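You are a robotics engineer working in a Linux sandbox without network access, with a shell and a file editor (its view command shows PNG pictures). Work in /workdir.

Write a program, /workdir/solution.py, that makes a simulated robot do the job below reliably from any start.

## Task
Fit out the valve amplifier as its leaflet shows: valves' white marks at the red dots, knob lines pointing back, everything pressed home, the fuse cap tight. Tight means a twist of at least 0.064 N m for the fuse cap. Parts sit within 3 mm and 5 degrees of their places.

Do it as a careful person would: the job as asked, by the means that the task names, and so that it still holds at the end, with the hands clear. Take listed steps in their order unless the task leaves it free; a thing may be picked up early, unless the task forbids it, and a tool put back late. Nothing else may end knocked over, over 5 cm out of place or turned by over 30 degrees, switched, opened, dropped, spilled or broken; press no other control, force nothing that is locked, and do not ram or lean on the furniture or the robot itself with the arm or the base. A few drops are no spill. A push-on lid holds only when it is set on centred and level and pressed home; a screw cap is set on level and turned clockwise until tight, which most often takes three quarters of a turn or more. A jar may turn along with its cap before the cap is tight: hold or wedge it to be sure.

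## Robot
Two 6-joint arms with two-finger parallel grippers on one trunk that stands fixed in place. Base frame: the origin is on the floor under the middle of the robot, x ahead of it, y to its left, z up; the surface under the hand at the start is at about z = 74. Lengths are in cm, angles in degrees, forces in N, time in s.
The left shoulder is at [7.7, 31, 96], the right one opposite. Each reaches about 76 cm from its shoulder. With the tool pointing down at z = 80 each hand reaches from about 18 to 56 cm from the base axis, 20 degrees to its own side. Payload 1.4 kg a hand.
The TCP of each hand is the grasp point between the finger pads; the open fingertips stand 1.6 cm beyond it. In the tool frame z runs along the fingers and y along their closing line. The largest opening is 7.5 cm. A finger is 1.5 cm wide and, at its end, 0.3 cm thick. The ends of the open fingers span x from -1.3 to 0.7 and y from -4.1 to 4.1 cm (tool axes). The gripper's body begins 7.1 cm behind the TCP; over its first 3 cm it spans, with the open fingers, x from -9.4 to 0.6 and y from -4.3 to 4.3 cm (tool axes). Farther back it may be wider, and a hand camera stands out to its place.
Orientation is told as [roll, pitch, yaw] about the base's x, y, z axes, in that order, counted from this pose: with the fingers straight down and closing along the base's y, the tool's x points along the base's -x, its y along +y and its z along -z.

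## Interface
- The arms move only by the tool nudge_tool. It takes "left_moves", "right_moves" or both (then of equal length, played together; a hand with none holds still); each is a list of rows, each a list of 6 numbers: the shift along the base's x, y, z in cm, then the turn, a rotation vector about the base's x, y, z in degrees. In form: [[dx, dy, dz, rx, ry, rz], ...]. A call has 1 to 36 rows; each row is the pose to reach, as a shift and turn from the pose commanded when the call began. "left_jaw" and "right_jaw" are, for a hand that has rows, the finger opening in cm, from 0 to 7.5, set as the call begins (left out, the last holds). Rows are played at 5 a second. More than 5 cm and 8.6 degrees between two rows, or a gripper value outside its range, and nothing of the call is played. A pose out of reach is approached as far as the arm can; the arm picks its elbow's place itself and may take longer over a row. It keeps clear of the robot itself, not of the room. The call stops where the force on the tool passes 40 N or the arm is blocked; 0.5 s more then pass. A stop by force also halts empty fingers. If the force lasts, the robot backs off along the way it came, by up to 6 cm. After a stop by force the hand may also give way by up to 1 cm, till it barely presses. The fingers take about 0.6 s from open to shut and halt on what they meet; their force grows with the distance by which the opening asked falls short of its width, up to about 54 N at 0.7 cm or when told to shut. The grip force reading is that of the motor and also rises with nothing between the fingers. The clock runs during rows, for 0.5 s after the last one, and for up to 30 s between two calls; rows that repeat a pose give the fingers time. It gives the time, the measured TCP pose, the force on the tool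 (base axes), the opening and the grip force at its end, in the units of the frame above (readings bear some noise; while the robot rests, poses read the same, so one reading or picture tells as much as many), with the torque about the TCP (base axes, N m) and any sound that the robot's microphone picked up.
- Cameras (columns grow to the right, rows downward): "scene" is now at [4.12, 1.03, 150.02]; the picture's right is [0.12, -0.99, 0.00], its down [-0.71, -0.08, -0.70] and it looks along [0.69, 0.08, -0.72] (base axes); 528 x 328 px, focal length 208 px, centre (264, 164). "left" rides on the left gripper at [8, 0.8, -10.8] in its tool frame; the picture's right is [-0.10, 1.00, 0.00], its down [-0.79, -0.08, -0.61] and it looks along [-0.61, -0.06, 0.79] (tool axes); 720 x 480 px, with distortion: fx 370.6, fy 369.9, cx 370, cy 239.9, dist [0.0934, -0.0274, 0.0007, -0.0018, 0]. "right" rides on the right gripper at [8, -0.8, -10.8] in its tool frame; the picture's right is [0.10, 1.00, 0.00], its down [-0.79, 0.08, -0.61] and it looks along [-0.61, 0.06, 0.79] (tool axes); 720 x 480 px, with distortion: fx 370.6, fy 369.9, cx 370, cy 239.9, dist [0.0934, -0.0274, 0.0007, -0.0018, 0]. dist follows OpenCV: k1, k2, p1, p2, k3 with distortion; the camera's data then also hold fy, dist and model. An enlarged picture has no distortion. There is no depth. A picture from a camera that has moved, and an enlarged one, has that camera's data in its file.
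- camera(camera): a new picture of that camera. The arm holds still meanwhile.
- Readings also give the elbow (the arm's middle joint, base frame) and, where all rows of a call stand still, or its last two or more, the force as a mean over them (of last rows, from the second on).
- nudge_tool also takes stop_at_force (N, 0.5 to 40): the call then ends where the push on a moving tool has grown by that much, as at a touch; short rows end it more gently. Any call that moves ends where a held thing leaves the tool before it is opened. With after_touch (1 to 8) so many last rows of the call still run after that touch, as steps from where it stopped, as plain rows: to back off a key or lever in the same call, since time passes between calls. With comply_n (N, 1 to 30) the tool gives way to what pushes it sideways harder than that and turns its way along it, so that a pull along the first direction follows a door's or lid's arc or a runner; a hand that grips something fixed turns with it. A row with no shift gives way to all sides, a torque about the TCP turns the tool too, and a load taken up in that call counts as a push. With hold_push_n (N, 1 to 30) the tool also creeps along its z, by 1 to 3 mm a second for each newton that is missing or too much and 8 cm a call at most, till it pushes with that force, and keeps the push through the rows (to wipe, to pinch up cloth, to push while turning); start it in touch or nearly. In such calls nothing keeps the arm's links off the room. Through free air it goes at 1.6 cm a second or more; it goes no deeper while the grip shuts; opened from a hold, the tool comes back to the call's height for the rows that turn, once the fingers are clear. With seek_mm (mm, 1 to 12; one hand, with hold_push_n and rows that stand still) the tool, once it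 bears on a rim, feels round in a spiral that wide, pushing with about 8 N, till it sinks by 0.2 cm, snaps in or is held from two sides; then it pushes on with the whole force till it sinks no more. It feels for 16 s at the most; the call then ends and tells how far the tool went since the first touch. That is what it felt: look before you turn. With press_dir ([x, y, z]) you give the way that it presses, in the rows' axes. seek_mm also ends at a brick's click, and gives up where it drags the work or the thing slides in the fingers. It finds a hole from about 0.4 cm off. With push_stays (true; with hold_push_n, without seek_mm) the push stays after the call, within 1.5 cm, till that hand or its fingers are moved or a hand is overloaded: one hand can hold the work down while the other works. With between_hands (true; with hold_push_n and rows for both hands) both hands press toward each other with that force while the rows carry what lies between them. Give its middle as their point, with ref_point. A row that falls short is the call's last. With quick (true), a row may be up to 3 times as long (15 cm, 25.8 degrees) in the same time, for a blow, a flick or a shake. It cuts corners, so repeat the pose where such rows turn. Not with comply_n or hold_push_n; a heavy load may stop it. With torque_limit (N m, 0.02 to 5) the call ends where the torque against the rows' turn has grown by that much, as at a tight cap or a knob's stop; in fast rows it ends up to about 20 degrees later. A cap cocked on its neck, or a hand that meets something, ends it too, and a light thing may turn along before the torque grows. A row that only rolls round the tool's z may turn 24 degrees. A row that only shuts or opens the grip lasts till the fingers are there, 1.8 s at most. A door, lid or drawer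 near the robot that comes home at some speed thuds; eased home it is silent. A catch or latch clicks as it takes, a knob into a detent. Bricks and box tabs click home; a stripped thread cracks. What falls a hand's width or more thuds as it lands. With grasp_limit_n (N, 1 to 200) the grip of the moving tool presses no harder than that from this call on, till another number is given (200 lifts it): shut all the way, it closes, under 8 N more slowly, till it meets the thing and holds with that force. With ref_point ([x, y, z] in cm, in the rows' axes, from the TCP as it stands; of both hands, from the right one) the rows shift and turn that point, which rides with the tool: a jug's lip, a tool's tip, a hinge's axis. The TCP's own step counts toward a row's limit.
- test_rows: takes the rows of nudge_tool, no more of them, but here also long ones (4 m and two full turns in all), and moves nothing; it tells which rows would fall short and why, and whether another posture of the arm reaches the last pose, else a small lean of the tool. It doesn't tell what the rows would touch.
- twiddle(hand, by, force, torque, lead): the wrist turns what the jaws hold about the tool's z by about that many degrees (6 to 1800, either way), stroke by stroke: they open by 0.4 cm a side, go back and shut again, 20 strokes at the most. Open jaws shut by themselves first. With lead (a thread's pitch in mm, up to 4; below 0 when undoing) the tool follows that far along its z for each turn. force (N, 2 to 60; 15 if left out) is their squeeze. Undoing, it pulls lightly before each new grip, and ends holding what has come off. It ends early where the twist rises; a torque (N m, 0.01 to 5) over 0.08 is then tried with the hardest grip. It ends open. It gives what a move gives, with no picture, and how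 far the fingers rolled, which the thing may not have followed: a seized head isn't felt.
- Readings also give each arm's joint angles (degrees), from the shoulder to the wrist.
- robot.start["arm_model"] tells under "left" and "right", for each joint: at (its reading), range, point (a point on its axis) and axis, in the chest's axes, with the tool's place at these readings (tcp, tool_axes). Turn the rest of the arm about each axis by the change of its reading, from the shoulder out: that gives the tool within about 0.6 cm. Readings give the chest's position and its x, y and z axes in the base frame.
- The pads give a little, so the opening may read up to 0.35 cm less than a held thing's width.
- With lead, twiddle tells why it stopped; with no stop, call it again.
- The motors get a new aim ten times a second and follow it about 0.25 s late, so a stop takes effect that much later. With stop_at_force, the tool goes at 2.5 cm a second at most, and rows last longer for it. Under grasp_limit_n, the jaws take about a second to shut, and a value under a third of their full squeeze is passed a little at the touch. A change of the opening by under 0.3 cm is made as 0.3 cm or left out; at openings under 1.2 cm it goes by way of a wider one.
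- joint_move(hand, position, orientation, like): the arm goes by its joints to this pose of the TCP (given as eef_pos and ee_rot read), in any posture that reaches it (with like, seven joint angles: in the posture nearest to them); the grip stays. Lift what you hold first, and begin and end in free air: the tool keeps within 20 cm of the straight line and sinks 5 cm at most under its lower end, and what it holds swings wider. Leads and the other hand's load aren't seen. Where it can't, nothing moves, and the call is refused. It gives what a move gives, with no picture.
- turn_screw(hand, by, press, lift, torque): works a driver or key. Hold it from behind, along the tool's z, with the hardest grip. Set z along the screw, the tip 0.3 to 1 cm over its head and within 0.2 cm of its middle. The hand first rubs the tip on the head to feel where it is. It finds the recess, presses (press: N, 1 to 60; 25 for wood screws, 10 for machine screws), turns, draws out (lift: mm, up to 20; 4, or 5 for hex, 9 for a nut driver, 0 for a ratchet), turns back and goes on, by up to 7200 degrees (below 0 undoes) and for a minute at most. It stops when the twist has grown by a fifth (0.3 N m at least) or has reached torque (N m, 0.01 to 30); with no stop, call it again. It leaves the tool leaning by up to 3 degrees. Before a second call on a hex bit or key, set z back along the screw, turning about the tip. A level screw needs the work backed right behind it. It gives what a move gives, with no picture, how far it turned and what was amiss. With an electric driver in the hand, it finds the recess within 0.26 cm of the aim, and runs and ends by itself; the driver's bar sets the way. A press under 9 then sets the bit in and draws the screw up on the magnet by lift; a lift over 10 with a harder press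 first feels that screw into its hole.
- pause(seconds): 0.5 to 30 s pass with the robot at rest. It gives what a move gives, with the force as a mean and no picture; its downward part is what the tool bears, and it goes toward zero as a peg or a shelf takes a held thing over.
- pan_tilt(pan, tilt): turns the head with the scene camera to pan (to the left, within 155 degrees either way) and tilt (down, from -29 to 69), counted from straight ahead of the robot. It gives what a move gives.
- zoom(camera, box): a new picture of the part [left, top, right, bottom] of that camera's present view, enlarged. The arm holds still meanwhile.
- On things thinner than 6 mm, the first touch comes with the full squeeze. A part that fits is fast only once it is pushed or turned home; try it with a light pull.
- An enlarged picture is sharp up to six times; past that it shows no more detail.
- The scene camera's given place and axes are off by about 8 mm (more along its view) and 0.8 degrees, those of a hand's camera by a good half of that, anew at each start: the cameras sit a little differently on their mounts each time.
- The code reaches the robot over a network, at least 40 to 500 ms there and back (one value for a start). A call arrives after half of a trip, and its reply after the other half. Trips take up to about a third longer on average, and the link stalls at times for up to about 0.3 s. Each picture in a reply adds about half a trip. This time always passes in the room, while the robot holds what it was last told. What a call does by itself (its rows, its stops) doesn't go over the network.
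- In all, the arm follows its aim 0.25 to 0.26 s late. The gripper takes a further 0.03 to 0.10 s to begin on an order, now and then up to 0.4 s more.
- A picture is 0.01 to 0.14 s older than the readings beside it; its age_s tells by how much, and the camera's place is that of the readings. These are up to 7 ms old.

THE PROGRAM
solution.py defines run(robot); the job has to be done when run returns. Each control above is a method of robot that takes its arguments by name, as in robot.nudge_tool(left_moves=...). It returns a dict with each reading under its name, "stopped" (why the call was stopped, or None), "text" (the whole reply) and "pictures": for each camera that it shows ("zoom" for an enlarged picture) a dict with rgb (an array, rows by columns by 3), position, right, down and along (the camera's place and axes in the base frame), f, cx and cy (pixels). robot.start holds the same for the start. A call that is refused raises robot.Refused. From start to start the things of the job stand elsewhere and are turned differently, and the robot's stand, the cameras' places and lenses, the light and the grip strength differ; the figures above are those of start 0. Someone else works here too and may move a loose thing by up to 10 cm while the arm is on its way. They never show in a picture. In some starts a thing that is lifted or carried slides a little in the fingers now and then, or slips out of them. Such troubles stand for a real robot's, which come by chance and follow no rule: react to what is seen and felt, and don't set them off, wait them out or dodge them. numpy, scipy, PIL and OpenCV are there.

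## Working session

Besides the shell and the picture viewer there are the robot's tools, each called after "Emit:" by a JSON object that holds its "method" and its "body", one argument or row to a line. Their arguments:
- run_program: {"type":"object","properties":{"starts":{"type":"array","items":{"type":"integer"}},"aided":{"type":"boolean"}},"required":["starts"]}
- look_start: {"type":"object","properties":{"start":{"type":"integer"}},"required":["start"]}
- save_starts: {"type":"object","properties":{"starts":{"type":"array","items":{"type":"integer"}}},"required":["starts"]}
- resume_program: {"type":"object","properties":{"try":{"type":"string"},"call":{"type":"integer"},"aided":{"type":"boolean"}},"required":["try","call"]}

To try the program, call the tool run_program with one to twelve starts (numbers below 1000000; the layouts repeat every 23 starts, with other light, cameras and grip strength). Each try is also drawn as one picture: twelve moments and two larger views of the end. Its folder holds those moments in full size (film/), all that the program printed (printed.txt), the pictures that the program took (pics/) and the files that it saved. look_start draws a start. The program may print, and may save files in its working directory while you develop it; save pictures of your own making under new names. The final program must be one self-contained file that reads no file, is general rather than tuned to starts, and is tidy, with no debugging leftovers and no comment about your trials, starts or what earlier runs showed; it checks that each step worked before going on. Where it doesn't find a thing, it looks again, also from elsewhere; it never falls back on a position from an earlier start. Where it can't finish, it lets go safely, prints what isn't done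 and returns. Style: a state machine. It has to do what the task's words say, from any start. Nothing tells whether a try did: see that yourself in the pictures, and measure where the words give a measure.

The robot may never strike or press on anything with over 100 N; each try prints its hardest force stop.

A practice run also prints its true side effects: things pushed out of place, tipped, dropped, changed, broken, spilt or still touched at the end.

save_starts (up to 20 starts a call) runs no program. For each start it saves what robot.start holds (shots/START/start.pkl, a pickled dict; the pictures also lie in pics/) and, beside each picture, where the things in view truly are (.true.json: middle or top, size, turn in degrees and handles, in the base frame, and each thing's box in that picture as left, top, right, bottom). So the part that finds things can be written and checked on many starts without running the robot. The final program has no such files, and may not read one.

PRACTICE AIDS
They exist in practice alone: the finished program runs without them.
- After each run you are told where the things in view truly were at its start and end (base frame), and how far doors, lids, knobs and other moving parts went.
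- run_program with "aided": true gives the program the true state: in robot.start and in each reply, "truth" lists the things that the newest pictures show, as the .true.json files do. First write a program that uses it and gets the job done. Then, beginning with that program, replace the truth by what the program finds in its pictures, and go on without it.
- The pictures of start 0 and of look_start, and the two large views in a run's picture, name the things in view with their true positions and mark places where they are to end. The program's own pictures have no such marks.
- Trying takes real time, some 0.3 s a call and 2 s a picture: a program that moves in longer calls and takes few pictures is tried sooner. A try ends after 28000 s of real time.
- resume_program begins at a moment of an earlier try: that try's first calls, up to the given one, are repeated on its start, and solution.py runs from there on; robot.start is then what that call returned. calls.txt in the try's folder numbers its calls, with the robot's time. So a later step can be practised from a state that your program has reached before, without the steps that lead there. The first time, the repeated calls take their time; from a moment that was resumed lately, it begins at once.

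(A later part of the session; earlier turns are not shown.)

```bash
cd /workdir && cat src/plan.py src/find.py
```

```text
# ---------------------------------------------------------------- planning

SLACK = 1.4      # cm by which the jaws are opened wider than the part that they go for
SHALLOW = 0.6    # cm by which the fingers reach less far down a part that is only moved aside
APRON = Box((-30, -20, 0), (-13, 21, 0))    # where parts may be put aside, in front of the amplifier

# How a part is held and where it goes: onto its seat or, with a spot, to that pose on the table.
Plan = collections.namedtuple("Plan", "cost arm lean pick_heading seat_heading spot", defaults=[None])


class Room:
    """What stands on the table, as far as it has been found."""

    def __init__(self):
        self.amplifier, self.parts = Amplifier(), parts_in_order()
        self.blocks = [Block("valve block", 12.5, 12.5, 2.0, list(itertools.product((-3.6, 3.6), repeat=2))),
                       Block("fuse block", 3.6, 5.0, 1.6, [(0.0, 0.0)])]
        for part in self.parts:
            part.holder = {Valve: self.blocks[0], Fuse: self.blocks[1]}.get(type(part))

    def riders(self, thing):
        """The parts that stand in a block, or that are fitted to the amplifier."""
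        return [part for part in self.parts if part.holder is thing]

    def standing(self):
        """The things that stand on the table itself and matter to what is left to do."""
        return self.blocks + self.riders(None)

    def missing(self):
        return [thing for thing in self.standing() if thing.place is None]

    def forget(self, thing):
        """Have a thing looked for anew; for a part that stands in a block, that block."""
        thing = thing.holder or thing
        thing.likeness = 0.0
        thing.former = thing.former if thing.place is None else thing.place[:3, 3]
        for each in [thing] + self.riders(thing):
            each.place, each.turn_seen = None, False
        if thing in self.blocks:
            thing.clear()

    def furniture(self, without=None):
        """The amplifier's and the blocks' solids."""
        found = [(block.body, block.place) for block in self.blocks if block is not without and block.place is not None]
        if without is not self.amplifier and self.amplifier.place is not None:
            found += [(shape, self.amplifier.place @ at) for shape, at in FITTINGS + CHASSIS]
        return found

    def loose(self, without=None):
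        parts = [(part.body, part.place) for part in self.parts if part is not without and part.place is not None]
        return parts + [solid for block in self.blocks for solid in block.stand_ins]

    def solids(self, without=None):
        walls = [(wall, self.amplifier.place) for wall in WALLS if self.amplifier.place is not None]
        return self.furniture(without) + self.loose(without) + walls

    def screens(self, thing, place=None):
        """What may hide a thing, each with the margin by which it does. No other part shares its place."""
        loose = [(shape, at, 0.08) for shape, at in self.loose(thing)
                 if place is None or np.linalg.norm((at - place)[:3, 3]) > 1.0]
        return [(*solid, -0.06) for solid in self.furniture(thing)] + loose + [(ROBOT_PLATE, np.eye(4), 0.3)]

    def seat(self, part):
        return self.amplifier.place @ part.seat

    def place_amplifier(self, place):
        self.amplifier.place = place
        for part in self.riders(self.amplifier):
            part.place = self.seat(part)


def own_clearance(arm, q, skin):
    """Gap between the hand and the robot's own body, by which the robot judges its commands."""
    points = apply(arm.kinematics.frames(q)[2], skin)
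    return min(ROBOT_PLATE.distance(points).min(), SHOULDER.distance(points - arm.kinematics.foot).min()) - 0.2


def clearance(arm, q, skin, solids):
    """Least gap round the hand in a posture; the fingertips may come closer than the rest."""
    points = apply(arm.belief.tool(q), skin)
    allowance = np.interp(skin[:, 2], (0.0, 1.6), (0.0, 0.6))
    gap = min((points[:, 2] - TABLE + 1.5 * allowance).min(), own_clearance(arm, q, skin))
    for shape, place in solids:
        local = apply(inverse(place), points)
        if (np.maximum(local.min(axis=0) - shape.high, shape.low - local.max(axis=0)) < gap).all():
            gap = min(gap, (shape.distance(local) + allowance).min())
    return gap


def strain(arm, q):
    """How awkward a posture is for the arm: 0 when easy, infinite when it cannot be taken."""
    if q is None:
        return math.inf
    limits = arm.kinematics.limits
    spare = min((q - limits[:, 0]).min(), (limits[:, 1] - q).min(), q[2] - arm.kinematics.crank - 22)
    return math.inf if spare < 4 else 12 / spare + (abs(q[4] - 90) / 50) ** 2


def awkwardness(arm, tool, skin, solids, close, clear):
    """Cost of working at a pose, which is left by the shifts close, past things, and clear, in the open."""
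    cost, gap = 0.0, math.inf
    for k, shift in enumerate([0, *close, *clear]):
        q = arm.belief.joints_for(shifted(tool, shift))
        cost = max(cost, strain(arm, q))
        if cost < math.inf and k <= len(close):
            gap = min(gap, clearance(arm, q, skin, solids))
        if cost == math.inf or gap < 0.1:
            return math.inf
    return cost + 3 * max(0.0, 1.3 - gap) ** 2 / gap ** 0.5


def cheapest(plans):
    return min((plan for plan in plans if plan is not None and plan.cost < math.inf), key=lambda plan: plan.cost, default=None)


class Planner:
    """Finds the arm and the hold that take a part from where it stands to its seat."""

    def __init__(self, room, arms, part):
        self.room, self.arms, self.part = room, arms, part
        self.solids, self.wide = room.solids(without=part), Gripper(part.width + SLACK).skin()
        self.snug = Gripper(part.width + 0.7).skin()
        self.seatings = sorted((Plan(self.seating(arm, lean, turn), arm, lean, turn, turn)
                                for arm in arms for lean in part.leans for turn in part.turns), key=lambda plan: plan.cost)

    def best(self):
        direct = self.direct()
        if self.part.holder is not None or direct is not None and direct.cost < 5:
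            return direct
        return cheapest([direct, self.by_way_of_spot()])

    def seating(self, arm, lean, turn):
        """Cost of a hold at the seat. To press, the command has to lead far beyond where the hand stays."""
        part = self.part
        tool = self.room.seat(part) @ part.hold(turn, lean)
        cost = awkwardness(arm, tool, self.snug, self.solids, [2.5 * UP], [(part.gates[0] + 4) * UP])
        if cost < math.inf and part.fastening == "press":
            q = arm.belief.joints_for(tool)
            for force in (15.0, 28.0):
                led = q + arm.wind_up(q, force, inverse(part.hold(turn, lean))[:3, 3])
                cost += 4 * max(0.0, 0.6 - own_clearance(arm, led, self.snug)) + 10 * (not arm.allows(led))
        return cost + (turn / 70) ** 2 + ((lean - 25) / 20) ** 2

    def picking(self, arm, tool):
        back = -tool[:3, 2]
        return awkwardness(arm, tool, self.wide, self.solids, (3 * UP, 3 * back, 7 * back), (8 * UP, 11 * back))

    def direct(self):
        """A round part may be taken from any side; one with a stripe only from the side that its seat asks for."""
        part, best, tried = self.part, None, set()
        for plan in self.seatings:
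            if plan.cost >= (best.cost if best else math.inf):
                break
            if part.badge or (plan.arm, plan.lean) not in tried:
                tried.add((plan.arm, plan.lean))
                for heading in [plan.seat_heading] if part.badge else range(-180, 180, 15):
                    cost = plan.cost + self.picking(plan.arm, part.place @ part.hold(heading, plan.lean))
                    best = cheapest([best, plan._replace(cost=cost, pick_heading=heading)])
        return best

    def by_way_of_spot(self):
        """Take the part by its top however that can be done, and stand it where it can be taken for its seat."""
        part, seating = self.part, cheapest(self.seatings)

        def by_top(arm, lean, heading, place):
            tool = place @ part.hold(heading, lean, SHALLOW)
            cost = awkwardness(arm, tool, self.wide, self.solids, [-k * tool[:3, 2] for k in (2, 4, 7)], ())
            return Plan(cost + (lean / 50) ** 2, arm, lean, heading, heading, place)

        first = cheapest(by_top(arm, lean, heading, part.place) for arm in self.arms
                         for lean in range(-40, 51, 5) for heading in range(-180, 180, 10))
        if first is None or seating is None:
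            return None
        first = cheapest(by_top(first.arm, first.lean + lean, first.pick_heading + turn, part.place)
                         for lean in (-2.5, 0, 2.5) for turn in (-6, -3, 0, 3, 6))
        points = [point for point in apply(self.room.amplifier.place, APRON.grid(4.0, 0.0))
                  if all(shape.distance(apply(inverse(at), point + UP)) > 6 for shape, at in self.solids)]
        plans = []
        for point, yaw in itertools.product(points, range(0, 360, 20)):
            plan = by_top(first.arm, first.lean, first.pick_heading, pose(point, rot_z(yaw)))
            if plan.cost < 3:
                again = self.picking(seating.arm, plan.spot @ part.hold(seating.seat_heading, seating.lean))
                plans.append(plan._replace(cost=first.cost + plan.cost + again + seating.cost))
        return cheapest(plans)


def plan_sweep(room, arm, part, plan):
    """The range of headings through which the hand can turn the part on its seat."""
    solids, skin = room.solids(without=part), Gripper(part.width + 1.0).skin()

    def limit(step):
        heading = plan.seat_heading
        while abs(heading - plan.seat_heading) < 60:
            q = arm.belief.joints_for(room.seat(part) @ part.hold(heading + step, plan.lean))
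            if strain(arm, q) > 3 or clearance(arm, q, skin, solids) < 0.9:
                break
            heading += step
        return heading

    return limit(-5), limit(5)


def plan_view(room, arms, point, distance, turn, lean_wanted):
    """An arm and a pose from which its camera sees the point in the free half of its picture."""
    solids, skin, options = room.solids(), Gripper(7.5).skin(), []
    facing = bearing(room.amplifier.place[:3, 0]) + turn
    for arm in arms:
        for heading in range(-180, 180, 15):
            for lean in range(lean_wanted - 40, lean_wanted + 31, 10):
                R = hand_rotation(facing + heading, lean)
                eye = point - distance * R @ arm.mount[:3, :3] @ unit(vec(0, -0.3, 1))
                tool = pose(eye - R @ arm.mount[:3, 3], R)
                q = arm.belief.joints_for(tool)
                cost = strain(arm, q) + (heading / 45) ** 2 + ((lean - lean_wanted) / 18) ** 2
                if cost < math.inf:
                    options.append((cost, len(options), arm, q, tool, eye))
    for _, _, arm, q, tool, eye in sorted(options):
        screened = hidden(point[None], eye, [(ROBOT_PLATE, np.eye(4), 1.0)])[0]
        if not screened and clearance(arm, q, skin, solids) > 2.5:
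            return arm, tool
    return None, None


def plan_route(arm, goal, skin, solids):
    """Postures that lead the hand to the goal with room to spare: straight there, or up and over."""
    first, last = arm.joints, arm.belief.joints_for(goal)
    if last is None:
        return None
    ends = [(arm.belief.tool(q)[:3, 3], clearance(arm, q, skin, solids)) for q in (first, last)]
    least = min(0.3, ends[0][1] - 0.2, ends[1][1] - 0.2)

    def shortfall(start, end):
        worst = 0.0
        for share in np.linspace(0, 1, 3 + int(np.abs(end - start).max() / 2.5))[1:]:
            q = start + share * (end - start)
            here, gap = arm.belief.tool(q)[:3, 3], clearance(arm, q, skin, solids)
            if gap < least:
                return math.inf
            worst = max(worst, min([3.0] + [min(room - 0.15, 1.0) + 0.15 * np.linalg.norm(here - at) for at, room in ends]) - gap)
        return worst

    def exits(q):
        """Ways from a posture up into the open, each with its length."""
        T, found = arm.belief.tool(q), [(0.0, [q])]
        inward = unit((arm.kinematics.foot - T[:3, 3]) * (1, 1, 0))
        for top, back in itertools.product((89, 95, 101, 107), (0, 6, 13, -7)):
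            rise = top - T[2, 3]
            way = [arm.belief.joints_for(shifted(T, UP * rise * share + inward * back * share ** 2)) for share in (0.33, 0.67, 1.0)]
            if rise > 0 and all(step is not None and arm.allows(step) for step in way):
                found.append((rise + abs(back), [q] + way))
        return found

    known, best = {}, (math.inf, None)

    def leg(way):
        if id(way) not in known:
            known[id(way)] = max((shortfall(a, b) for a, b in zip(way, way[1:])), default=0.0)
        return known[id(way)]

    options = [(a + b, out, back) for (a, out), (b, back) in itertools.product(exits(first), exits(last))]
    for _, out, back in sorted(options, key=lambda option: option[0]):
        worst = max(leg(out), leg(back))
        if worst < best[0]:
            worst = max(worst, shortfall(out[-1], back[-1]))
        if worst < best[0]:
            best = worst, out[1:] + back[::-1]
        if worst <= 0:
            break
    return best[1]
# ------------------------------------------------------ finding things from afar

ZONE = Box((-32, -50, 0), (20, 40, 0))    # where things are looked for, round the amplifier


def ramp(values, low, high):
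    return np.clip((values - low) / (high - low), 0, 1)


class Finding:
    """Where a fit puts a thing that stands upright at a known height, and how sure that is."""

    def __init__(self, subject, fit, camera, height):
        found, eye = camera @ fit.T @ subject.spin, camera[:3, 3]
        ray = found[:3, 3] - eye
        self.place = pose(eye + ray * (height - eye[2]) / ray[2], rot_z(bearing(found[:3, 0])))
        self.fit, self.turn_seen, self.likeness, self.match = fit, subject.turn_seen, 0.0, 0


class Outlook:
    """A camera's present view, in which things are looked for by their colours and then, enlarged, by their edges."""

    def __init__(self, viewer, view, room):
        self.viewer, self.view, self.room, self.camera = viewer, view, room, viewer.camera
        self.eye, self.back = self.camera[:3, 3], inverse(self.camera)
        table = self.eye * (1, 1, 0) + UP * TABLE + disc(100, 2.0)
        table = table[self.sees(table) & (table[:, 0] > 0)]
        grey = np.median(view.sample(self.pixels(table)) if len(table) > 20 else view.rgb.reshape(-1, 3), axis=0)
        shade = np.log((cv2.GaussianBlur(view.rgb, (0, 0), 0.8) + 6) / (grey + 6))
        red, blue, light = shade[..., 0] - shade[..., 1], shade[..., 2] - shade[..., 1], shade.max(axis=2)
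        warm = ramp(red - blue, 0.25, 0.45) * ramp(-blue - 0.3 * red, -0.05, 0.1)
        yellow = ramp(-blue - 1.5 * red, 0.0, 0.15)
        self.colours = [ramp(red + 0.8 * blue, 0.25, 0.5) * ramp(red, 0.3, 0.5), warm * yellow, warm * (1 - yellow),
                        ramp(blue - red, 0.25, 0.5), ramp(-light, 0.35, 0.65), ramp(light, 0.15, 0.35)]

    def pixels(self, points):
        return self.view.project(apply(self.back, points))

    def shows(self, points):
        return self.view.contains(self.pixels(points)) & (apply(self.back, points)[..., 2] > 5)

    def sees(self, points, without=None):
        """Which points are in the picture with nothing known in front of them."""
        seen = self.shows(points)
        screens = self.room.screens(without) + moved_screens(self.camera, self.viewer.hand(0.15))
        seen[seen] = ~hidden(points[seen], self.eye, screens)
        return seen

    def likeness(self, thing, points, yaw=0.0):
        """How well the picture has the thing's colours if it stands at each of the points."""
        return np.mean([self.view.sample(self.pixels(points[:, None] + swatch.points @ rot_z(yaw).T),
                                         self.colours[swatch.colour]) @ swatch.weights for swatch in thing.swatches], axis=0)

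    def likeness_in_place(self, thing):
        return self.likeness(thing, thing.place[None, :3, 3], bearing(thing.place[:3, 0]))[0]

    def guesses(self, thing, around, zone):
        """The best few poses in a zone round a pose at which the picture has the thing's colours."""
        points = apply(around, zone.grid(thing.grain, 0.0))
        tell = thing.swatches[0].points[0, 2] * UP
        points, options = points[self.shows(points + tell)], []
        for yaw in bearing(around[:3, 0]) + np.array(thing.yaws if len(points) else []):
            score = self.likeness(thing, points, yaw)
            options.append(np.c_[points, np.full(len(points), yaw), score][score > 0.3])
        options, found = np.concatenate(options or [np.zeros((0, 5))]), []
        options = options[self.sees(options[:, :3] + tell, without=thing)]
        while len(options) and len(found) < 5:
            best = options[options[:, 4].argmax()]
            found.append(pose(best[:3], rot_z(best[3])))
            options = options[(np.linalg.norm(options[:, :3] - best[:3], axis=1) > 6 * thing.grain)
                              | (np.abs(wrap(2 * (options[:, 3] - best[3]))) > 50)]
        return found

    def close_up(self, thing, places):
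        return self.viewer.close_up(np.concatenate([apply(place, thing.body.corners()) for place in places]), 3.0)

    def measure(self, thing, guess, view, doubt):
        subject = Subject(thing, self.back @ guess, self.viewer, self.room)
        fit = subject.fit(view, variances(doubt, doubt, max(0.3 * doubt, self.viewer.doubt), 0.7, 0.7, 6.0))
        finding = Finding(subject, fit, self.camera, guess[2, 3])
        if fit.support > GOOD:
            finding.match = thing.match(view, fit.T @ subject.spin, subject.screens(fit.T))
        if thing.swatches:
            finding.likeness = self.likeness(thing, finding.place[None, :3, 3], bearing(finding.place[:3, 0]))[0]
        return finding

    def find(self, thing, around, zone):
        """The best finding of a thing that stands on the table, or None."""
        findings = []
        for guess in self.guesses(thing, around, zone):
            finding = self.measure(thing, guess, self.close_up(thing, [guess]), 1.3 * thing.grain)
            if finding.fit.support > 0.6 and finding.likeness > 0.4:
                findings.append(finding)
                if finding.fit.support > 0.75:
                    break
        return max(findings, key=lambda finding: finding.fit.support + finding.likeness, default=None)

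    def fill(self, block):
        """Tell in which holes of the block those of its parts stand that are not yet known, and how they are turned."""
        parts = [part for part in self.room.riders(block) if not part.turn_seen]
        places = {hole: block.place @ pose((*hole, parts[0].stands)) for hole in block.unknown}
        largest = max((part.body for part in parts), key=lambda body: body.top)
        if parts[0].place is None:
            block.stand_ins = [(largest, place) for place in places.values()]
        view = self.close_up(parts[0], places.values())
        for part, hole in itertools.product(parts, places):
            finding = self.measure(part, places[hole], view, 0.12)
            block.evidence[part.name, hole] += min(1.0, finding.fit.count / 300) * (finding.fit.support - 0.45) + 0.5 * finding.match
        order = max(itertools.permutations(places, len(parts)),
                    key=lambda order: math.fsum(block.evidence[part.name, hole] for part, hole in zip(parts, order)))
        for part, hole in zip(parts, order):
            part.place = places[hole]
        block.stand_ins = [(largest, places[hole]) for hole in places
                           if hole not in order and max(block.evidence[part.name, hole] for part in parts) > -0.15]
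        for part, hole in zip(parts, order):
            finding = self.measure(part, part.place, view, 0.12)
            part.place[:3, :3], part.turn_seen = finding.place[:3, :3], finding.turn_seen
            if part.turn_seen:
                block.unknown.remove(hole)
        if all(part.turn_seen for part in parts):
            block.stand_ins = []

    def look_for(self, things):
        """Note the places of those things that are in view, and of the parts that stand in them."""
        for thing in things:
            finding = self.find(thing, self.room.amplifier.place, ZONE)
            if finding is not None:
                thing.place, thing.turn_seen = finding.place, finding.turn_seen
                if self.room.riders(thing):
                    self.fill(thing)


class Coverage:
    """How likely each spot of the table is to hold a missing thing."""

    def __init__(self, room):
        cells = ZONE.grid(4.0, 1.0)
        cells = cells[room.amplifier.body.distance(cells) > 1]
        self.cells, self.looks = apply(room.amplifier.place, cells), 0
        self.odds = np.exp(-(np.linalg.norm(cells, axis=1) / 35) ** 2)
        self.odds[ROBOT_PLATE.distance(self.cells * (1, 1, 0) + UP * ROBOT_PLATE.middle[2]) < 0.5] *= 0.05
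        for thing in room.missing():
            if thing.former is not None:
                self.odds *= 1 + 9 * (np.linalg.norm((self.cells - thing.former)[:, :2], axis=1) < 12)

    def note(self, outlook):
        self.odds[outlook.sees(self.cells)] *= 0.2
        self.looks += 1

    def next_spot(self):
        nearness = np.exp(-np.square(self.cells[:, None] - self.cells).sum(axis=2) / 10.0 ** 2)
        best = int((self.odds * (nearness @ self.odds)).argmax())
        self.odds *= 1 - 0.5 * nearness[best]
        self.looks += 0.25
        return self.cells[best]
```

```bash
cd /workdir && cat src/kin.py src/vision.py
```

```text
import collections
import contextlib
import itertools
import math

import cv2
import numpy as np
from scipy import ndimage
from scipy.spatial.transform import Rotation

# ---------------------------------------------------------------- geometry

UP = np.array([0.0, 0.0, 1.0])
TOOL_DOWN = np.diag([-1.0, 1.0, -1.0])


def vec(*values):
    return np.array(values, float)


def unit(v):
    return v / np.linalg.norm(v, axis=-1, keepdims=True)


def wrap(degrees):
    return (degrees + 180.0) % 360.0 - 180.0


def rot(rotvec):
    """Rotation matrix of a rotation vector in degrees."""
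    return cv2.Rodrigues(np.radians(np.asarray(rotvec, float)))[0]


def rotvec(matrix):
    return Rotation.from_matrix(matrix).as_rotvec(degrees=True)


def rot_z(degrees):
    c, s = math.cos(math.radians(degrees)), math.sin(math.radians(degrees))
    return np.array([[c, -s, 0], [s, c, 0], [0, 0, 1.0]])


def rot_y(degrees):
    c, s = math.cos(math.radians(degrees)), math.sin(math.radians(degrees))
    return np.array([[c, 0, s], [0, 1.0, 0], [-s, 0, c]])


def rot_x(degrees):
    c, s = math.cos(math.radians(degrees)), math.sin(math.radians(degrees))
    return np.array([[1.0, 0, 0], [0, c, -s], [0, s, c]])


def pose(position=(0, 0, 0), rotation=None):
    T = np.eye(4)
    T[:3, 3] = position
    if rotation is not None:
        T[:3, :3] = rotation
    return T


def inverse(T):
    return pose(-T[:3, :3].T @ T[:3, 3], T[:3, :3].T)


def apply(T, points):
    return np.asarray(points, float) @ T[:3, :3].T + T[:3, 3]


def shifted(T, shift):
    return pose(T[:3, 3] + shift, T[:3, :3])


def difference(goal, start):
    """Shift and turn (base axes) that lead from one pose to another."""
    return np.r_[goal[:3, 3] - start[:3, 3], rotvec(goal[:3, :3] @ start[:3, :3].T)]


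def stepped(T, step):
    return pose(T[:3, 3] + step[:3], rot(step[3:]) @ T[:3, :3])


def bearing(direction):
    return math.degrees(math.atan2(direction[1], direction[0]))


def hand_rotation(heading, lean):
    """Jaws level, the camera behind the fingers looking toward heading, fingers leaning that way."""
    return rot_z(heading) @ rot_y(-lean) @ TOOL_DOWN


# -------------------------------------------------------------- kinematics

class Kinematics:
    """Closed-form model of one arm, with its lengths taken from the robot's arm model."""

    def __init__(self, model, chest):
        keep = [0, 1, 3, 4, 5, 6]
        point = np.array(model["point"], float)[keep] + chest
        axis = np.array(model["axis"], float)[keep]
        at = np.array(model["at"], float)[keep]
        self.limits = np.array(model["range"], float)[keep]
        self.foot = vec(point[0, 0], point[0, 1], point[1, 2])
        self.side = float(np.sign(axis[0, 2]))
        self.offset = np.linalg.norm(point[1, :2] - point[0, :2])
        self.upper = np.linalg.norm(point[2] - point[1])
        fore = point[3] - point[2]
        self.fore = np.linalg.norm(fore)
        self.crank = at[1] + at[2] - math.degrees(math.atan2(np.hypot(*fore[:2]), fore[2]))
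        self.wrist = np.linalg.norm(np.cross(point[4] - point[3], axis[4]))
        centre = point[4] - axis[4] * np.dot(point[4] - point[3], axis[4])
        self.reach = np.array(model["tool_axes"], float) @ (np.array(model["tcp"]) + chest - centre)
        self.reach[1] = 0.0

    def frames(self, q):
        """Points and axes of the six joints, and the tool's pose."""
        plane = rot_z(self.side * q[0])
        across, up = plane[:, 1], UP
        shoulder = self.foot + self.offset * plane[:, 0]
        elbow = shoulder + self.upper * (plane @ rot_y(q[1]))[:, 2]
        wrist = elbow + self.fore * (plane @ rot_y(q[1] + q[2] - self.crank))[:, 2]
        link = plane @ rot_y(q[1] + q[2] + q[3])
        centre = wrist + self.wrist * link[:, 2]
        R = link @ rot_x(self.side * (q[4] - 90.0)) @ rot_z(q[5] * self.side)
        points = np.array([self.foot, shoulder, elbow, wrist, centre, centre])
        axes = np.array([self.side * up, across, across, across, self.side * link[:, 0], self.side * R[:, 2]])
        return points, axes, pose(centre + R @ self.reach, R)

    def solve(self, T):
        """Joint angles (elbow up) for a tool pose, or None where it is out of reach."""
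        R = T[:3, :3]
        centre = T[:3, 3] - R @ self.reach - self.foot
        heading = bearing(centre)
        local = rot_z(-heading) @ R
        swing = -math.degrees(math.asin(np.clip(local[1, 2], -1, 1)))
        pitch = math.degrees(math.atan2(local[0, 2], local[2, 2])) % 360.0
        last = (rot_y(pitch) @ rot_x(swing)).T @ local
        roll = math.degrees(math.atan2(last[1, 0], last[0, 0]))
        out = math.hypot(centre[0], centre[1]) - self.offset - self.wrist * math.sin(math.radians(pitch))
        high = centre[2] - self.wrist * math.cos(math.radians(pitch))
        span = math.hypot(out, high)
        cosine = (span ** 2 - self.upper ** 2 - self.fore ** 2) / (2 * self.upper * self.fore)
        if abs(cosine) > 1:
            return None
        bend = math.acos(cosine)
        lift = math.degrees(math.atan2(out, high) - math.atan2(self.fore * math.sin(bend),
                                                               self.upper + self.fore * cosine))
        elbow = math.degrees(bend) + self.crank
        return vec(self.side * heading, lift, elbow, pitch - lift - elbow, 90 + self.side * swing,
                   self.side * roll)

    def jacobian(self, q):
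        """Shift (cm) and turn (degrees) of the tool for a degree at each joint."""
        points, axes, T = self.frames(q)
        return np.vstack([np.radians(np.cross(axes, T[:3, 3] - points)).T, axes.T])
# ------------------------------------------------------------------ solids

class Solid:
    """A shape between the corners low and high, which tells how far points lie outside it."""
    low = high = None

    def corners(self):
        return np.array(list(itertools.product(*zip(self.low, self.high))))


class Lathe(Solid):
    """A solid of revolution about z, given by (radius, height) corners from the bottom up."""

    def __init__(self, profile):
        self.r, self.z = np.array(profile, float).T
        self.radius, self.bottom, self.top = self.r.max(), self.z[0], self.z[-1]
        self.low, self.high = vec(-self.radius, -self.radius, self.bottom), vec(self.radius, self.radius, self.top)

    def radius_at(self, z):
        return np.interp(z, self.z + np.arange(len(self.z)) * 1e-6, self.r)

    def distance(self, points):
        out = np.hypot(points[..., 0], points[..., 1]) - self.radius_at(points[..., 2])
        beyond = np.maximum(self.bottom - points[..., 2], points[..., 2] - self.top)
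        return np.where((out > 0) & (beyond > 0), np.hypot(out, beyond), np.maximum(out, beyond))


class Box(Solid):
    def __init__(self, low, high):
        self.low, self.high = vec(*low), vec(*high)
        self.middle, self.half = (self.high + self.low) / 2, (self.high - self.low) / 2

    def distance(self, points):
        d = np.abs(points - self.middle) - self.half
        return np.linalg.norm(np.maximum(d, 0), axis=-1) + np.minimum(d.max(axis=-1), 0)

    def grid(self, step, height):
        x, y = np.meshgrid(*(np.arange(self.low[k], self.high[k], step) for k in (0, 1)))
        return np.c_[x.ravel(), y.ravel(), np.full(x.size, height)]


class Gripper(Solid):
    """The hand in its tool frame, at a given opening."""
    Z = vec(-6.0, -5.2, -4.6, -3.6, -2.8, -1.6, -0.5, 1.6)
    BACK = vec(-9.7, -9.6, -7.5, -5.6, -4.7, -3.5, -2.6, -0.8)
    THICK = vec(2.6, 2.6, 2.6, 1.9, 1.5, 1.05, 0.7, 0.3)
    FRONT = 0.55

    def __init__(self, opening):
        self.gap = opening / 2
        wide = max(4.4, self.gap + 2.6, 5.5 - self.gap)
        self.rack = Box((-9.7, -wide, -8.5), (0.7, wide, -5.8))
        self.low, self.high = self.rack.low, vec(0.7, wide, self.Z[-1])

    def distance(self, points):
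        x, y, z = points[..., 0], np.abs(points[..., 1]) - self.gap, points[..., 2]
        finger = np.maximum.reduce([x - self.FRONT, 0.75 * (np.interp(z, self.Z, self.BACK) - x), -y,
                                    y - np.interp(z, self.Z, self.THICK), z - self.Z[-1], self.Z[0] - z])
        return np.minimum(finger, self.rack.distance(points))

    def skin(self):
        """Points on the hand's surface: the fingers first, then rack, motor and camera."""
        fingers = []
        for z in np.linspace(self.Z[-1], self.Z[0], 12):
            back, thick = np.interp(z, self.Z, self.BACK), np.interp(z, self.Z, self.THICK)
            for x in np.linspace(back, self.FRONT, 2 + int((self.FRONT - back) / 1.5)):
                fingers += [(x, side * (self.gap + t), z) for side in (-1, 1) for t in (0, thick)]
        wide = self.rack.half[1]
        body = [(x, y, z) for x in np.linspace(-9.7, 0.7, 7) for y in np.linspace(-wide, wide, 7)
                for z in (-5.8, -8.5)]
        body += [(-4.4 + 3.2 * math.cos(a), 3.2 * math.sin(a), z) for z in (-11, -13, -15, -17, -19, -21)
                 for a in np.arange(0, 6.28, 0.785)]
        body += [(x, 0, -11.5) for x in (0.5, 2, 3.5, 5, 6.5)]
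        body += [(8.5 + 1.7 * math.cos(a), y, -11.8 + 1.7 * math.sin(a)) for y in (-2, 0, 2)
                 for a in np.arange(0, 6.28, 1.57)]
        return np.array(fingers + body)


def hidden(points, eye, solids):
    """Which points are screened from the eye by solids, each as (shape, pose, margin)."""
    screened = np.zeros(len(points), bool)
    for shape, place, margin in solids:
        back = inverse(place)
        start = apply(back, points)
        way = apply(back, eye) - start + 1e-9
        length = np.linalg.norm(way, axis=1)
        way /= length[:, None]
        first, last = (shape.low - margin - start) / way, (shape.high + margin - start) / way
        near = np.maximum(np.minimum(first, last).max(axis=1), 0.1)
        far = np.minimum(np.maximum(first, last).min(axis=1), length)
        hit = (near < far) & ~screened
        if hit.any():
            steps = np.linspace(near[hit], far[hit], int(np.clip((far - near)[hit].max() / 0.13, 4, 70)), axis=1)
            screened[hit] = (shape.distance(start[hit, None] + way[hit, None] * steps[..., None]) < margin).any(axis=1)
    return screened


# ---------------------------------------------------------------- pictures

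class View:
    """A picture with its lens; points are given in the camera's own frame."""

    def __init__(self, picture):
        self.rgb = np.asarray(picture["rgb"], np.float32)
        self.size = vec(self.rgb.shape[1], self.rgb.shape[0])
        self.focal = vec(picture["f"], picture.get("fy") or picture["f"])
        self.centre = vec(picture["cx"], picture["cy"]) - 0.5
        self.dist = np.array(picture.get("dist") if picture.get("dist") is not None else [0] * 5, float)
        u, _, vt = np.linalg.svd(np.array([picture["right"], picture["down"], picture["along"]], float).T)
        self.pose = pose(picture["position"], u @ vt)

    def project(self, points):
        depth = np.maximum(points[..., 2], 0.5)
        x, y = points[..., 0] / depth, points[..., 1] / depth
        if self.dist.any():
            k1, k2, p1, p2, k3 = self.dist
            r = np.minimum(x * x + y * y, 2.0)
            gain = 1 + r * (k1 + r * (k2 + r * k3))
            x, y = (x * gain + 2 * p1 * x * y + p2 * (r + 2 * x * x),
                    y * gain + 2 * p2 * x * y + p1 * (r + 2 * y * y))
        return np.stack([x, y], axis=-1) * self.focal + self.centre

    def rays(self, pixels):
        flat = ((np.asarray(pixels, float) - self.centre) / self.focal).reshape(-1, 1, 2)
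        flat = cv2.undistortPoints(flat, np.eye(3), self.dist).reshape(-1, 2)
        return unit(np.c_[flat, np.ones(len(flat))])

    def contains(self, pixels, border=3):
        return ((pixels > border) & (pixels < self.size - 1 - border)).all(axis=-1)

    def sample(self, pixels, image=None):
        """Colours (or values of another image of this size) at the pixels."""
        image = self.rgb if image is None else image
        flat = np.asarray(pixels, np.float32).reshape(-1, 2)
        padded = np.resize(flat, (-(-len(flat) // 1024), 1024, 2))
        values = cv2.remap(image, padded, None, cv2.INTER_LINEAR, borderMode=cv2.BORDER_REPLICATE)
        return values.reshape((-1,) + image.shape[2:])[:len(flat)].reshape(pixels.shape[:-1] + image.shape[2:])


# ------------------------------------------------- fitting models to pictures

class Marks:
    """Points of a model: on edges (with their tangents) or the middles of small dark spots."""

    def __init__(self, points=(), tangents=(), spot=0.0):
        self.points = np.array(points, float).reshape(-1, 3)
        self.tangents = np.broadcast_to(np.array(tangents, float).reshape(-1, 3), self.points.shape)
        self.spot = np.broadcast_to(np.array(spot, float), len(self.points))

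    def __add__(self, other):
        return Marks(np.r_[self.points, other.points], np.r_[self.tangents, other.tangents],
                     np.r_[self.spot, other.spot])

    def __getitem__(self, keep):
        return Marks(self.points[keep], self.tangents[keep], self.spot[keep])

    def __len__(self):
        return len(self.points)

    def moved(self, T):
        return Marks(apply(T, self.points), self.tangents @ T[:3, :3].T, self.spot)


def line_marks(start, end, spacing):
    start, end = vec(*start), vec(*end)
    count = max(1, int(np.linalg.norm(end - start) / spacing))
    return Marks(start + (end - start) * (np.arange(count)[:, None] + 0.5) / count, unit(end - start))


def ring_marks(radius, height, spacing):
    angle = np.linspace(0, 2 * np.pi, max(12, int(2 * np.pi * radius / spacing)), endpoint=False)
    c, s = np.cos(angle), np.sin(angle)
    return Marks(np.c_[radius * c, radius * s, 0 * c + height], np.c_[-s, c, 0 * c])


def flank_marks(lower, upper, eye, spacing):
    """The two outline edges of the cone between two (radius, height) corners."""
    (r1, z1), (r2, z2) = lower, upper
    cosine = (r1 + (r2 - r1) / (z2 - z1) * (eye[2] - z1)) / max(math.hypot(eye[0], eye[1]), 1e-6)
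    marks = Marks()
    if abs(cosine) < 0.97:
        for side in (-1, 1):
            a = math.atan2(eye[1], eye[0]) + side * math.acos(cosine)
            c, s = math.cos(a), math.sin(a)
            marks += line_marks((r1 * c, r1 * s, z1), (r2 * c, r2 * s, z2), spacing)
    return marks


def dome_marks(radius, base, top, eye):
    """The outline of a dome, half an ellipsoid, that rises from the height base to top."""
    size, centre = vec(radius, radius, top - base), vec(0, 0, base)
    toward = (eye - centre) / size
    far = toward @ toward
    side = unit(np.cross(UP, toward))
    up, angle = unit(np.cross(toward, side)), np.linspace(0.1, np.pi - 0.1, 24)[:, None]
    points = toward / far + math.sqrt(max(1 - 1 / far, 0)) * (np.cos(angle) * side + np.sin(angle) * up)
    return Marks(centre + size * points, unit(size * (np.cos(angle) * up - np.sin(angle) * side)))


def normals_of(view, T, marks):
    """Pixels of the marks, their normals in the picture and the pixels to a cm there."""
    inside = apply(T, marks.points)
    pixels = view.project(inside)
    along = unit(view.project(apply(T, marks.points + 0.01 * marks.tangents)) - pixels + 1e-9)
    return pixels, along[:, ::-1] * (1, -1), view.focal[0] / inside[:, 2]


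def find_edges(view, T, marks, reach):
    """For each mark the nearest strong edge across it: pixel, normal and weight."""
    pixels, normals, scale = normals_of(view, T, marks)
    span = max(1.5, reach * float(np.median(scale)))
    step = max(0.5, span / 12)
    half = int(span / step) + 6
    across = np.arange(-half, half + 1) * step
    aside = np.linspace(-1, 1, 5) * float(np.clip(0.04 * np.median(scale), 1.2, 4))
    grid = (pixels[:, None, None] + normals[:, None, None] * across[:, None, None]
            + (normals[:, ::-1] * (1, -1))[:, None, None] * aside[:, None])
    profile = view.sample(grid).mean(axis=2)
    blur = max(0.9 / step, 1.0)
    slope = np.linalg.norm(ndimage.gaussian_filter1d(profile, blur, axis=1, order=1), axis=-1) * blur
    level = ndimage.gaussian_filter1d(profile.mean(axis=-1), 2 * blur, axis=1)
    strength = slope / (0.012 * level + 0.7)
    peak = (slope >= np.roll(slope, 1, 1)) & (slope > np.roll(slope, -1, 1)) & (np.abs(across) <= span)
    merit = peak * strength / (strength + 4) * np.exp(-(across / span) ** 2)
    row, best = np.arange(len(pixels)), np.clip(merit.argmax(axis=1), 1, len(across) - 2)
    a, b, c = (slope[row, best + k] for k in (-1, 0, 1))
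    offset = across[best] + step * np.clip(0.5 * (a - c) / np.minimum(a - 2 * b + c, -1e-6), -1, 1)
    weight = np.clip((strength[row, best] - 1.0) / 2.5, 0, 1) * peak[row, best]
    return pixels + normals * offset[:, None], normals, weight


def find_spots(view, T, marks, reach):
    """For each mark the middle of the nearest dark spot in its level plane: pixel and weight."""
    found, weight = np.zeros((len(marks), 2)), np.zeros(len(marks))
    for size in np.unique(marks.spot):
        which = marks.spot == size
        step = size / 3
        half = int((reach + 2.5 * size) / step)
        axis = np.arange(-half, half + 1) * step
        grid = np.stack(np.meshgrid(axis, axis, [0.0], indexing="ij"), axis=-1)[:, :, 0]
        shade = view.sample(view.project(apply(T, marks.points[which, None, None] + grid)))[..., 1]
        wide = ndimage.gaussian_filter(shade, (0, 4.5, 4.5), mode="nearest")
        dark = 1 - ndimage.gaussian_filter(shade, (0, 2, 2), mode="nearest") / (wide + 1)
        far = np.linalg.norm(grid, axis=-1)
        peak = (dark == ndimage.maximum_filter(dark, (1, 3, 3))) & (far <= reach + step)
        merit = peak * np.clip(dark, 0, 0.1) * np.exp(-(far / (reach + step)) ** 2)
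        row = np.arange(which.sum())
        i, j = np.clip(np.unravel_index(merit.reshape(len(row), -1).argmax(axis=1), far.shape), 1, 2 * half - 1)
        middle = dark[row, i, j]
        point, roundness = marks.points[which] + grid[i, j], []
        for k, (a, c) in enumerate(((dark[row, i - 1, j], dark[row, i + 1, j]),
                                    (dark[row, i, j - 1], dark[row, i, j + 1]))):
            curve = np.minimum(a - 2 * middle + c, -1e-6)
            point[:, k] += step * np.clip(0.5 * (a - c) / curve, -1, 1)
            roundness.append(-curve)
        found[which] = view.project(apply(T, point))
        weight[which] = (np.clip((middle - 0.015) / 0.03, 0, 1) * peak[row, i, j]
                         * (np.minimum(*roundness) > 0.15 * np.maximum(*roundness)))
    return found, weight


class Fit:
    """A model's pose in the camera's frame, the share of its marks that were met, and its covariance."""

    def __init__(self, T, support, count, covariance):
        self.T, self.support, self.count, self.covariance = T, support, count, covariance
        self.merit = support * math.sqrt(count)


def variances(*sigmas):
    return np.diag(np.square(sigmas))


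def nudged(T, step):
    return T @ pose(step[:3], rot(step[3:]))


def own_step(T, start):
    """The step, in the model's own axes, that leads from start to T."""
    d = inverse(start) @ T
    return np.r_[d[:3, 3], rotvec(d[:3, :3])]


def pixel_slopes(view, T, points):
    base = view.project(apply(T, points))
    return base, np.stack([(view.project(apply(nudged(T, e * 0.01), points)) - base) / 0.01 for e in np.eye(6)], -1)


def visible_marks(view, T, marks):
    inside = apply(T, marks.points)
    return marks[view.contains(view.project(inside)) & (inside[:, 2] > 2)]


def refine(view, marks_for, T, prior, spread, reaches):
    """Move the model onto the picture's edges and spots, searching ever less far."""
    stiffness = np.linalg.inv(spread)
    support, total, normal = 0.0, 0, stiffness
    for reach in reaches:
        marks, pairs = visible_marks(view, T, marks_for(T)), []
        edges, spots = marks[marks.spot == 0], marks[marks.spot > 0]
        total = len(edges) + 4 * len(spots)
        if total < 8:
            return Fit(T, 0.0, total, spread)
        if len(edges):
            pairs.append((edges.points, *find_edges(view, T, edges, reach), 1.0))
        if len(spots):
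            found, weight = find_spots(view, T, spots, reach)
            pairs += [(spots.points, found, np.tile(axis, (len(spots), 1)), weight, 2.0) for axis in np.eye(2)]
        for _ in range(3):
            normal, pull, support = stiffness.copy(), -stiffness @ own_step(T, prior), 0.0
            for points, found, across, weight, worth in pairs:
                pixels, slopes = pixel_slopes(view, T, points)
                miss = ((found - pixels) * across).sum(axis=1)
                J = np.einsum("nk,nkp->np", across, slopes)
                noise = np.maximum(0.35 * reach * view.focal[0] / apply(T, points)[:, 2], 0.6)
                agree = weight / (1 + (miss / noise) ** 2) ** 2
                w = worth * agree / noise ** 2 / 2
                normal += J.T @ (J * w[:, None])
                pull += J.T @ (w * miss)
                support += worth * (np.minimum(2 * weight, 1) * (np.abs(miss) < 1.5 * noise)).sum()
            T = nudged(T, np.linalg.solve(normal, pull))
    return Fit(T, support / total, total, np.linalg.inv(normal))


def evidence_maps(view, blur):
    """Blurred maps of edge direction (three tensor parts) and of small dark spots."""
    smooth = cv2.GaussianBlur(view.rgb, (0, 0), max(0.8, blur / 4))
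    gain = max(0.9, blur / 4) / (0.012 * smooth.mean(axis=2) + 0.7) / 8
    gx, gy = (cv2.Sobel(smooth, cv2.CV_32F, *order) * gain[..., None] for order in ((1, 0), (0, 1)))
    tensor = np.stack([(gx * gx).sum(2), (gx * gy).sum(2), (gy * gy).sum(2)], axis=-1)
    tensor /= (tensor[..., 0] + tensor[..., 2] + 9)[..., None]
    green = cv2.GaussianBlur(view.rgb[..., 1], (0, 0), 0.7)
    size = 2 * int(2.5 * blur) + 3
    ground = cv2.morphologyEx(green, cv2.MORPH_CLOSE, np.ones((size, size), np.uint8))
    dark = np.clip(4 * (1 - green / (ground + 1)) - 0.4, 0, 1) * (ground > 0.7 * np.percentile(green, 80))
    dark = cv2.dilate(dark.astype(np.float32), np.ones((int(blur) | 1,) * 2, np.uint8))
    return cv2.GaussianBlur(np.dstack([tensor, dark]).astype(np.float32), (0, 0), 0.7 * blur)


def search(view, marks, T, shifts, variants, grain, keep):
    """The best few poses among the variants of T, each shifted by each of the shifts (model axes)."""
    marks = visible_marks(view, T, marks)
    if len(marks) < 6:
        return [T]
    marks = marks[(marks.spot > 0) | (np.arange(len(marks)) % (1 + len(marks) // 220) == 0)]
    maps = evidence_maps(view, max(1.0, grain * view.focal[0] / np.median(apply(T, marks.points)[:, 2])))
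    scores = []
    for variant in variants:
        base, slopes = pixel_slopes(view, variant, marks.points)
        nx, ny = normals_of(view, variant, marks)[1].T
        pixels = base + np.einsum("nkp,sp->snk", slopes[..., :3], shifts)
        m = view.sample(pixels, maps)
        edge = m[..., 0] * (nx * nx - 0.5 * ny * ny) + 3 * m[..., 1] * nx * ny + m[..., 2] * (ny * ny - 0.5 * nx * nx)
        scores.append((np.where(marks.spot > 0, 3 * m[..., 3], edge) * view.contains(pixels)).sum(axis=1))
    scores = np.array(scores)
    best, score, chosen = scores.argmax(axis=0), scores.max(axis=0), []
    for _ in range(keep):
        k = int(score.argmax())
        chosen.append(variants[best[k]] @ pose(shifts[k]))
        score[np.linalg.norm(shifts - shifts[k], axis=1) < 3 * grain] = -np.inf
    return chosen


def disc(radius, step, first=(1, 0, 0), second=(0, 1, 0)):
    """A grid of shifts over a disc in the plane of two directions."""
    axis = np.arange(-int(radius / step), int(radius / step) + 1) * step
    a, b = (g.ravel() for g in np.meshgrid(axis, axis))
    return (np.outer(a, first) + np.outer(b, second))[np.hypot(a, b) <= radius]
```

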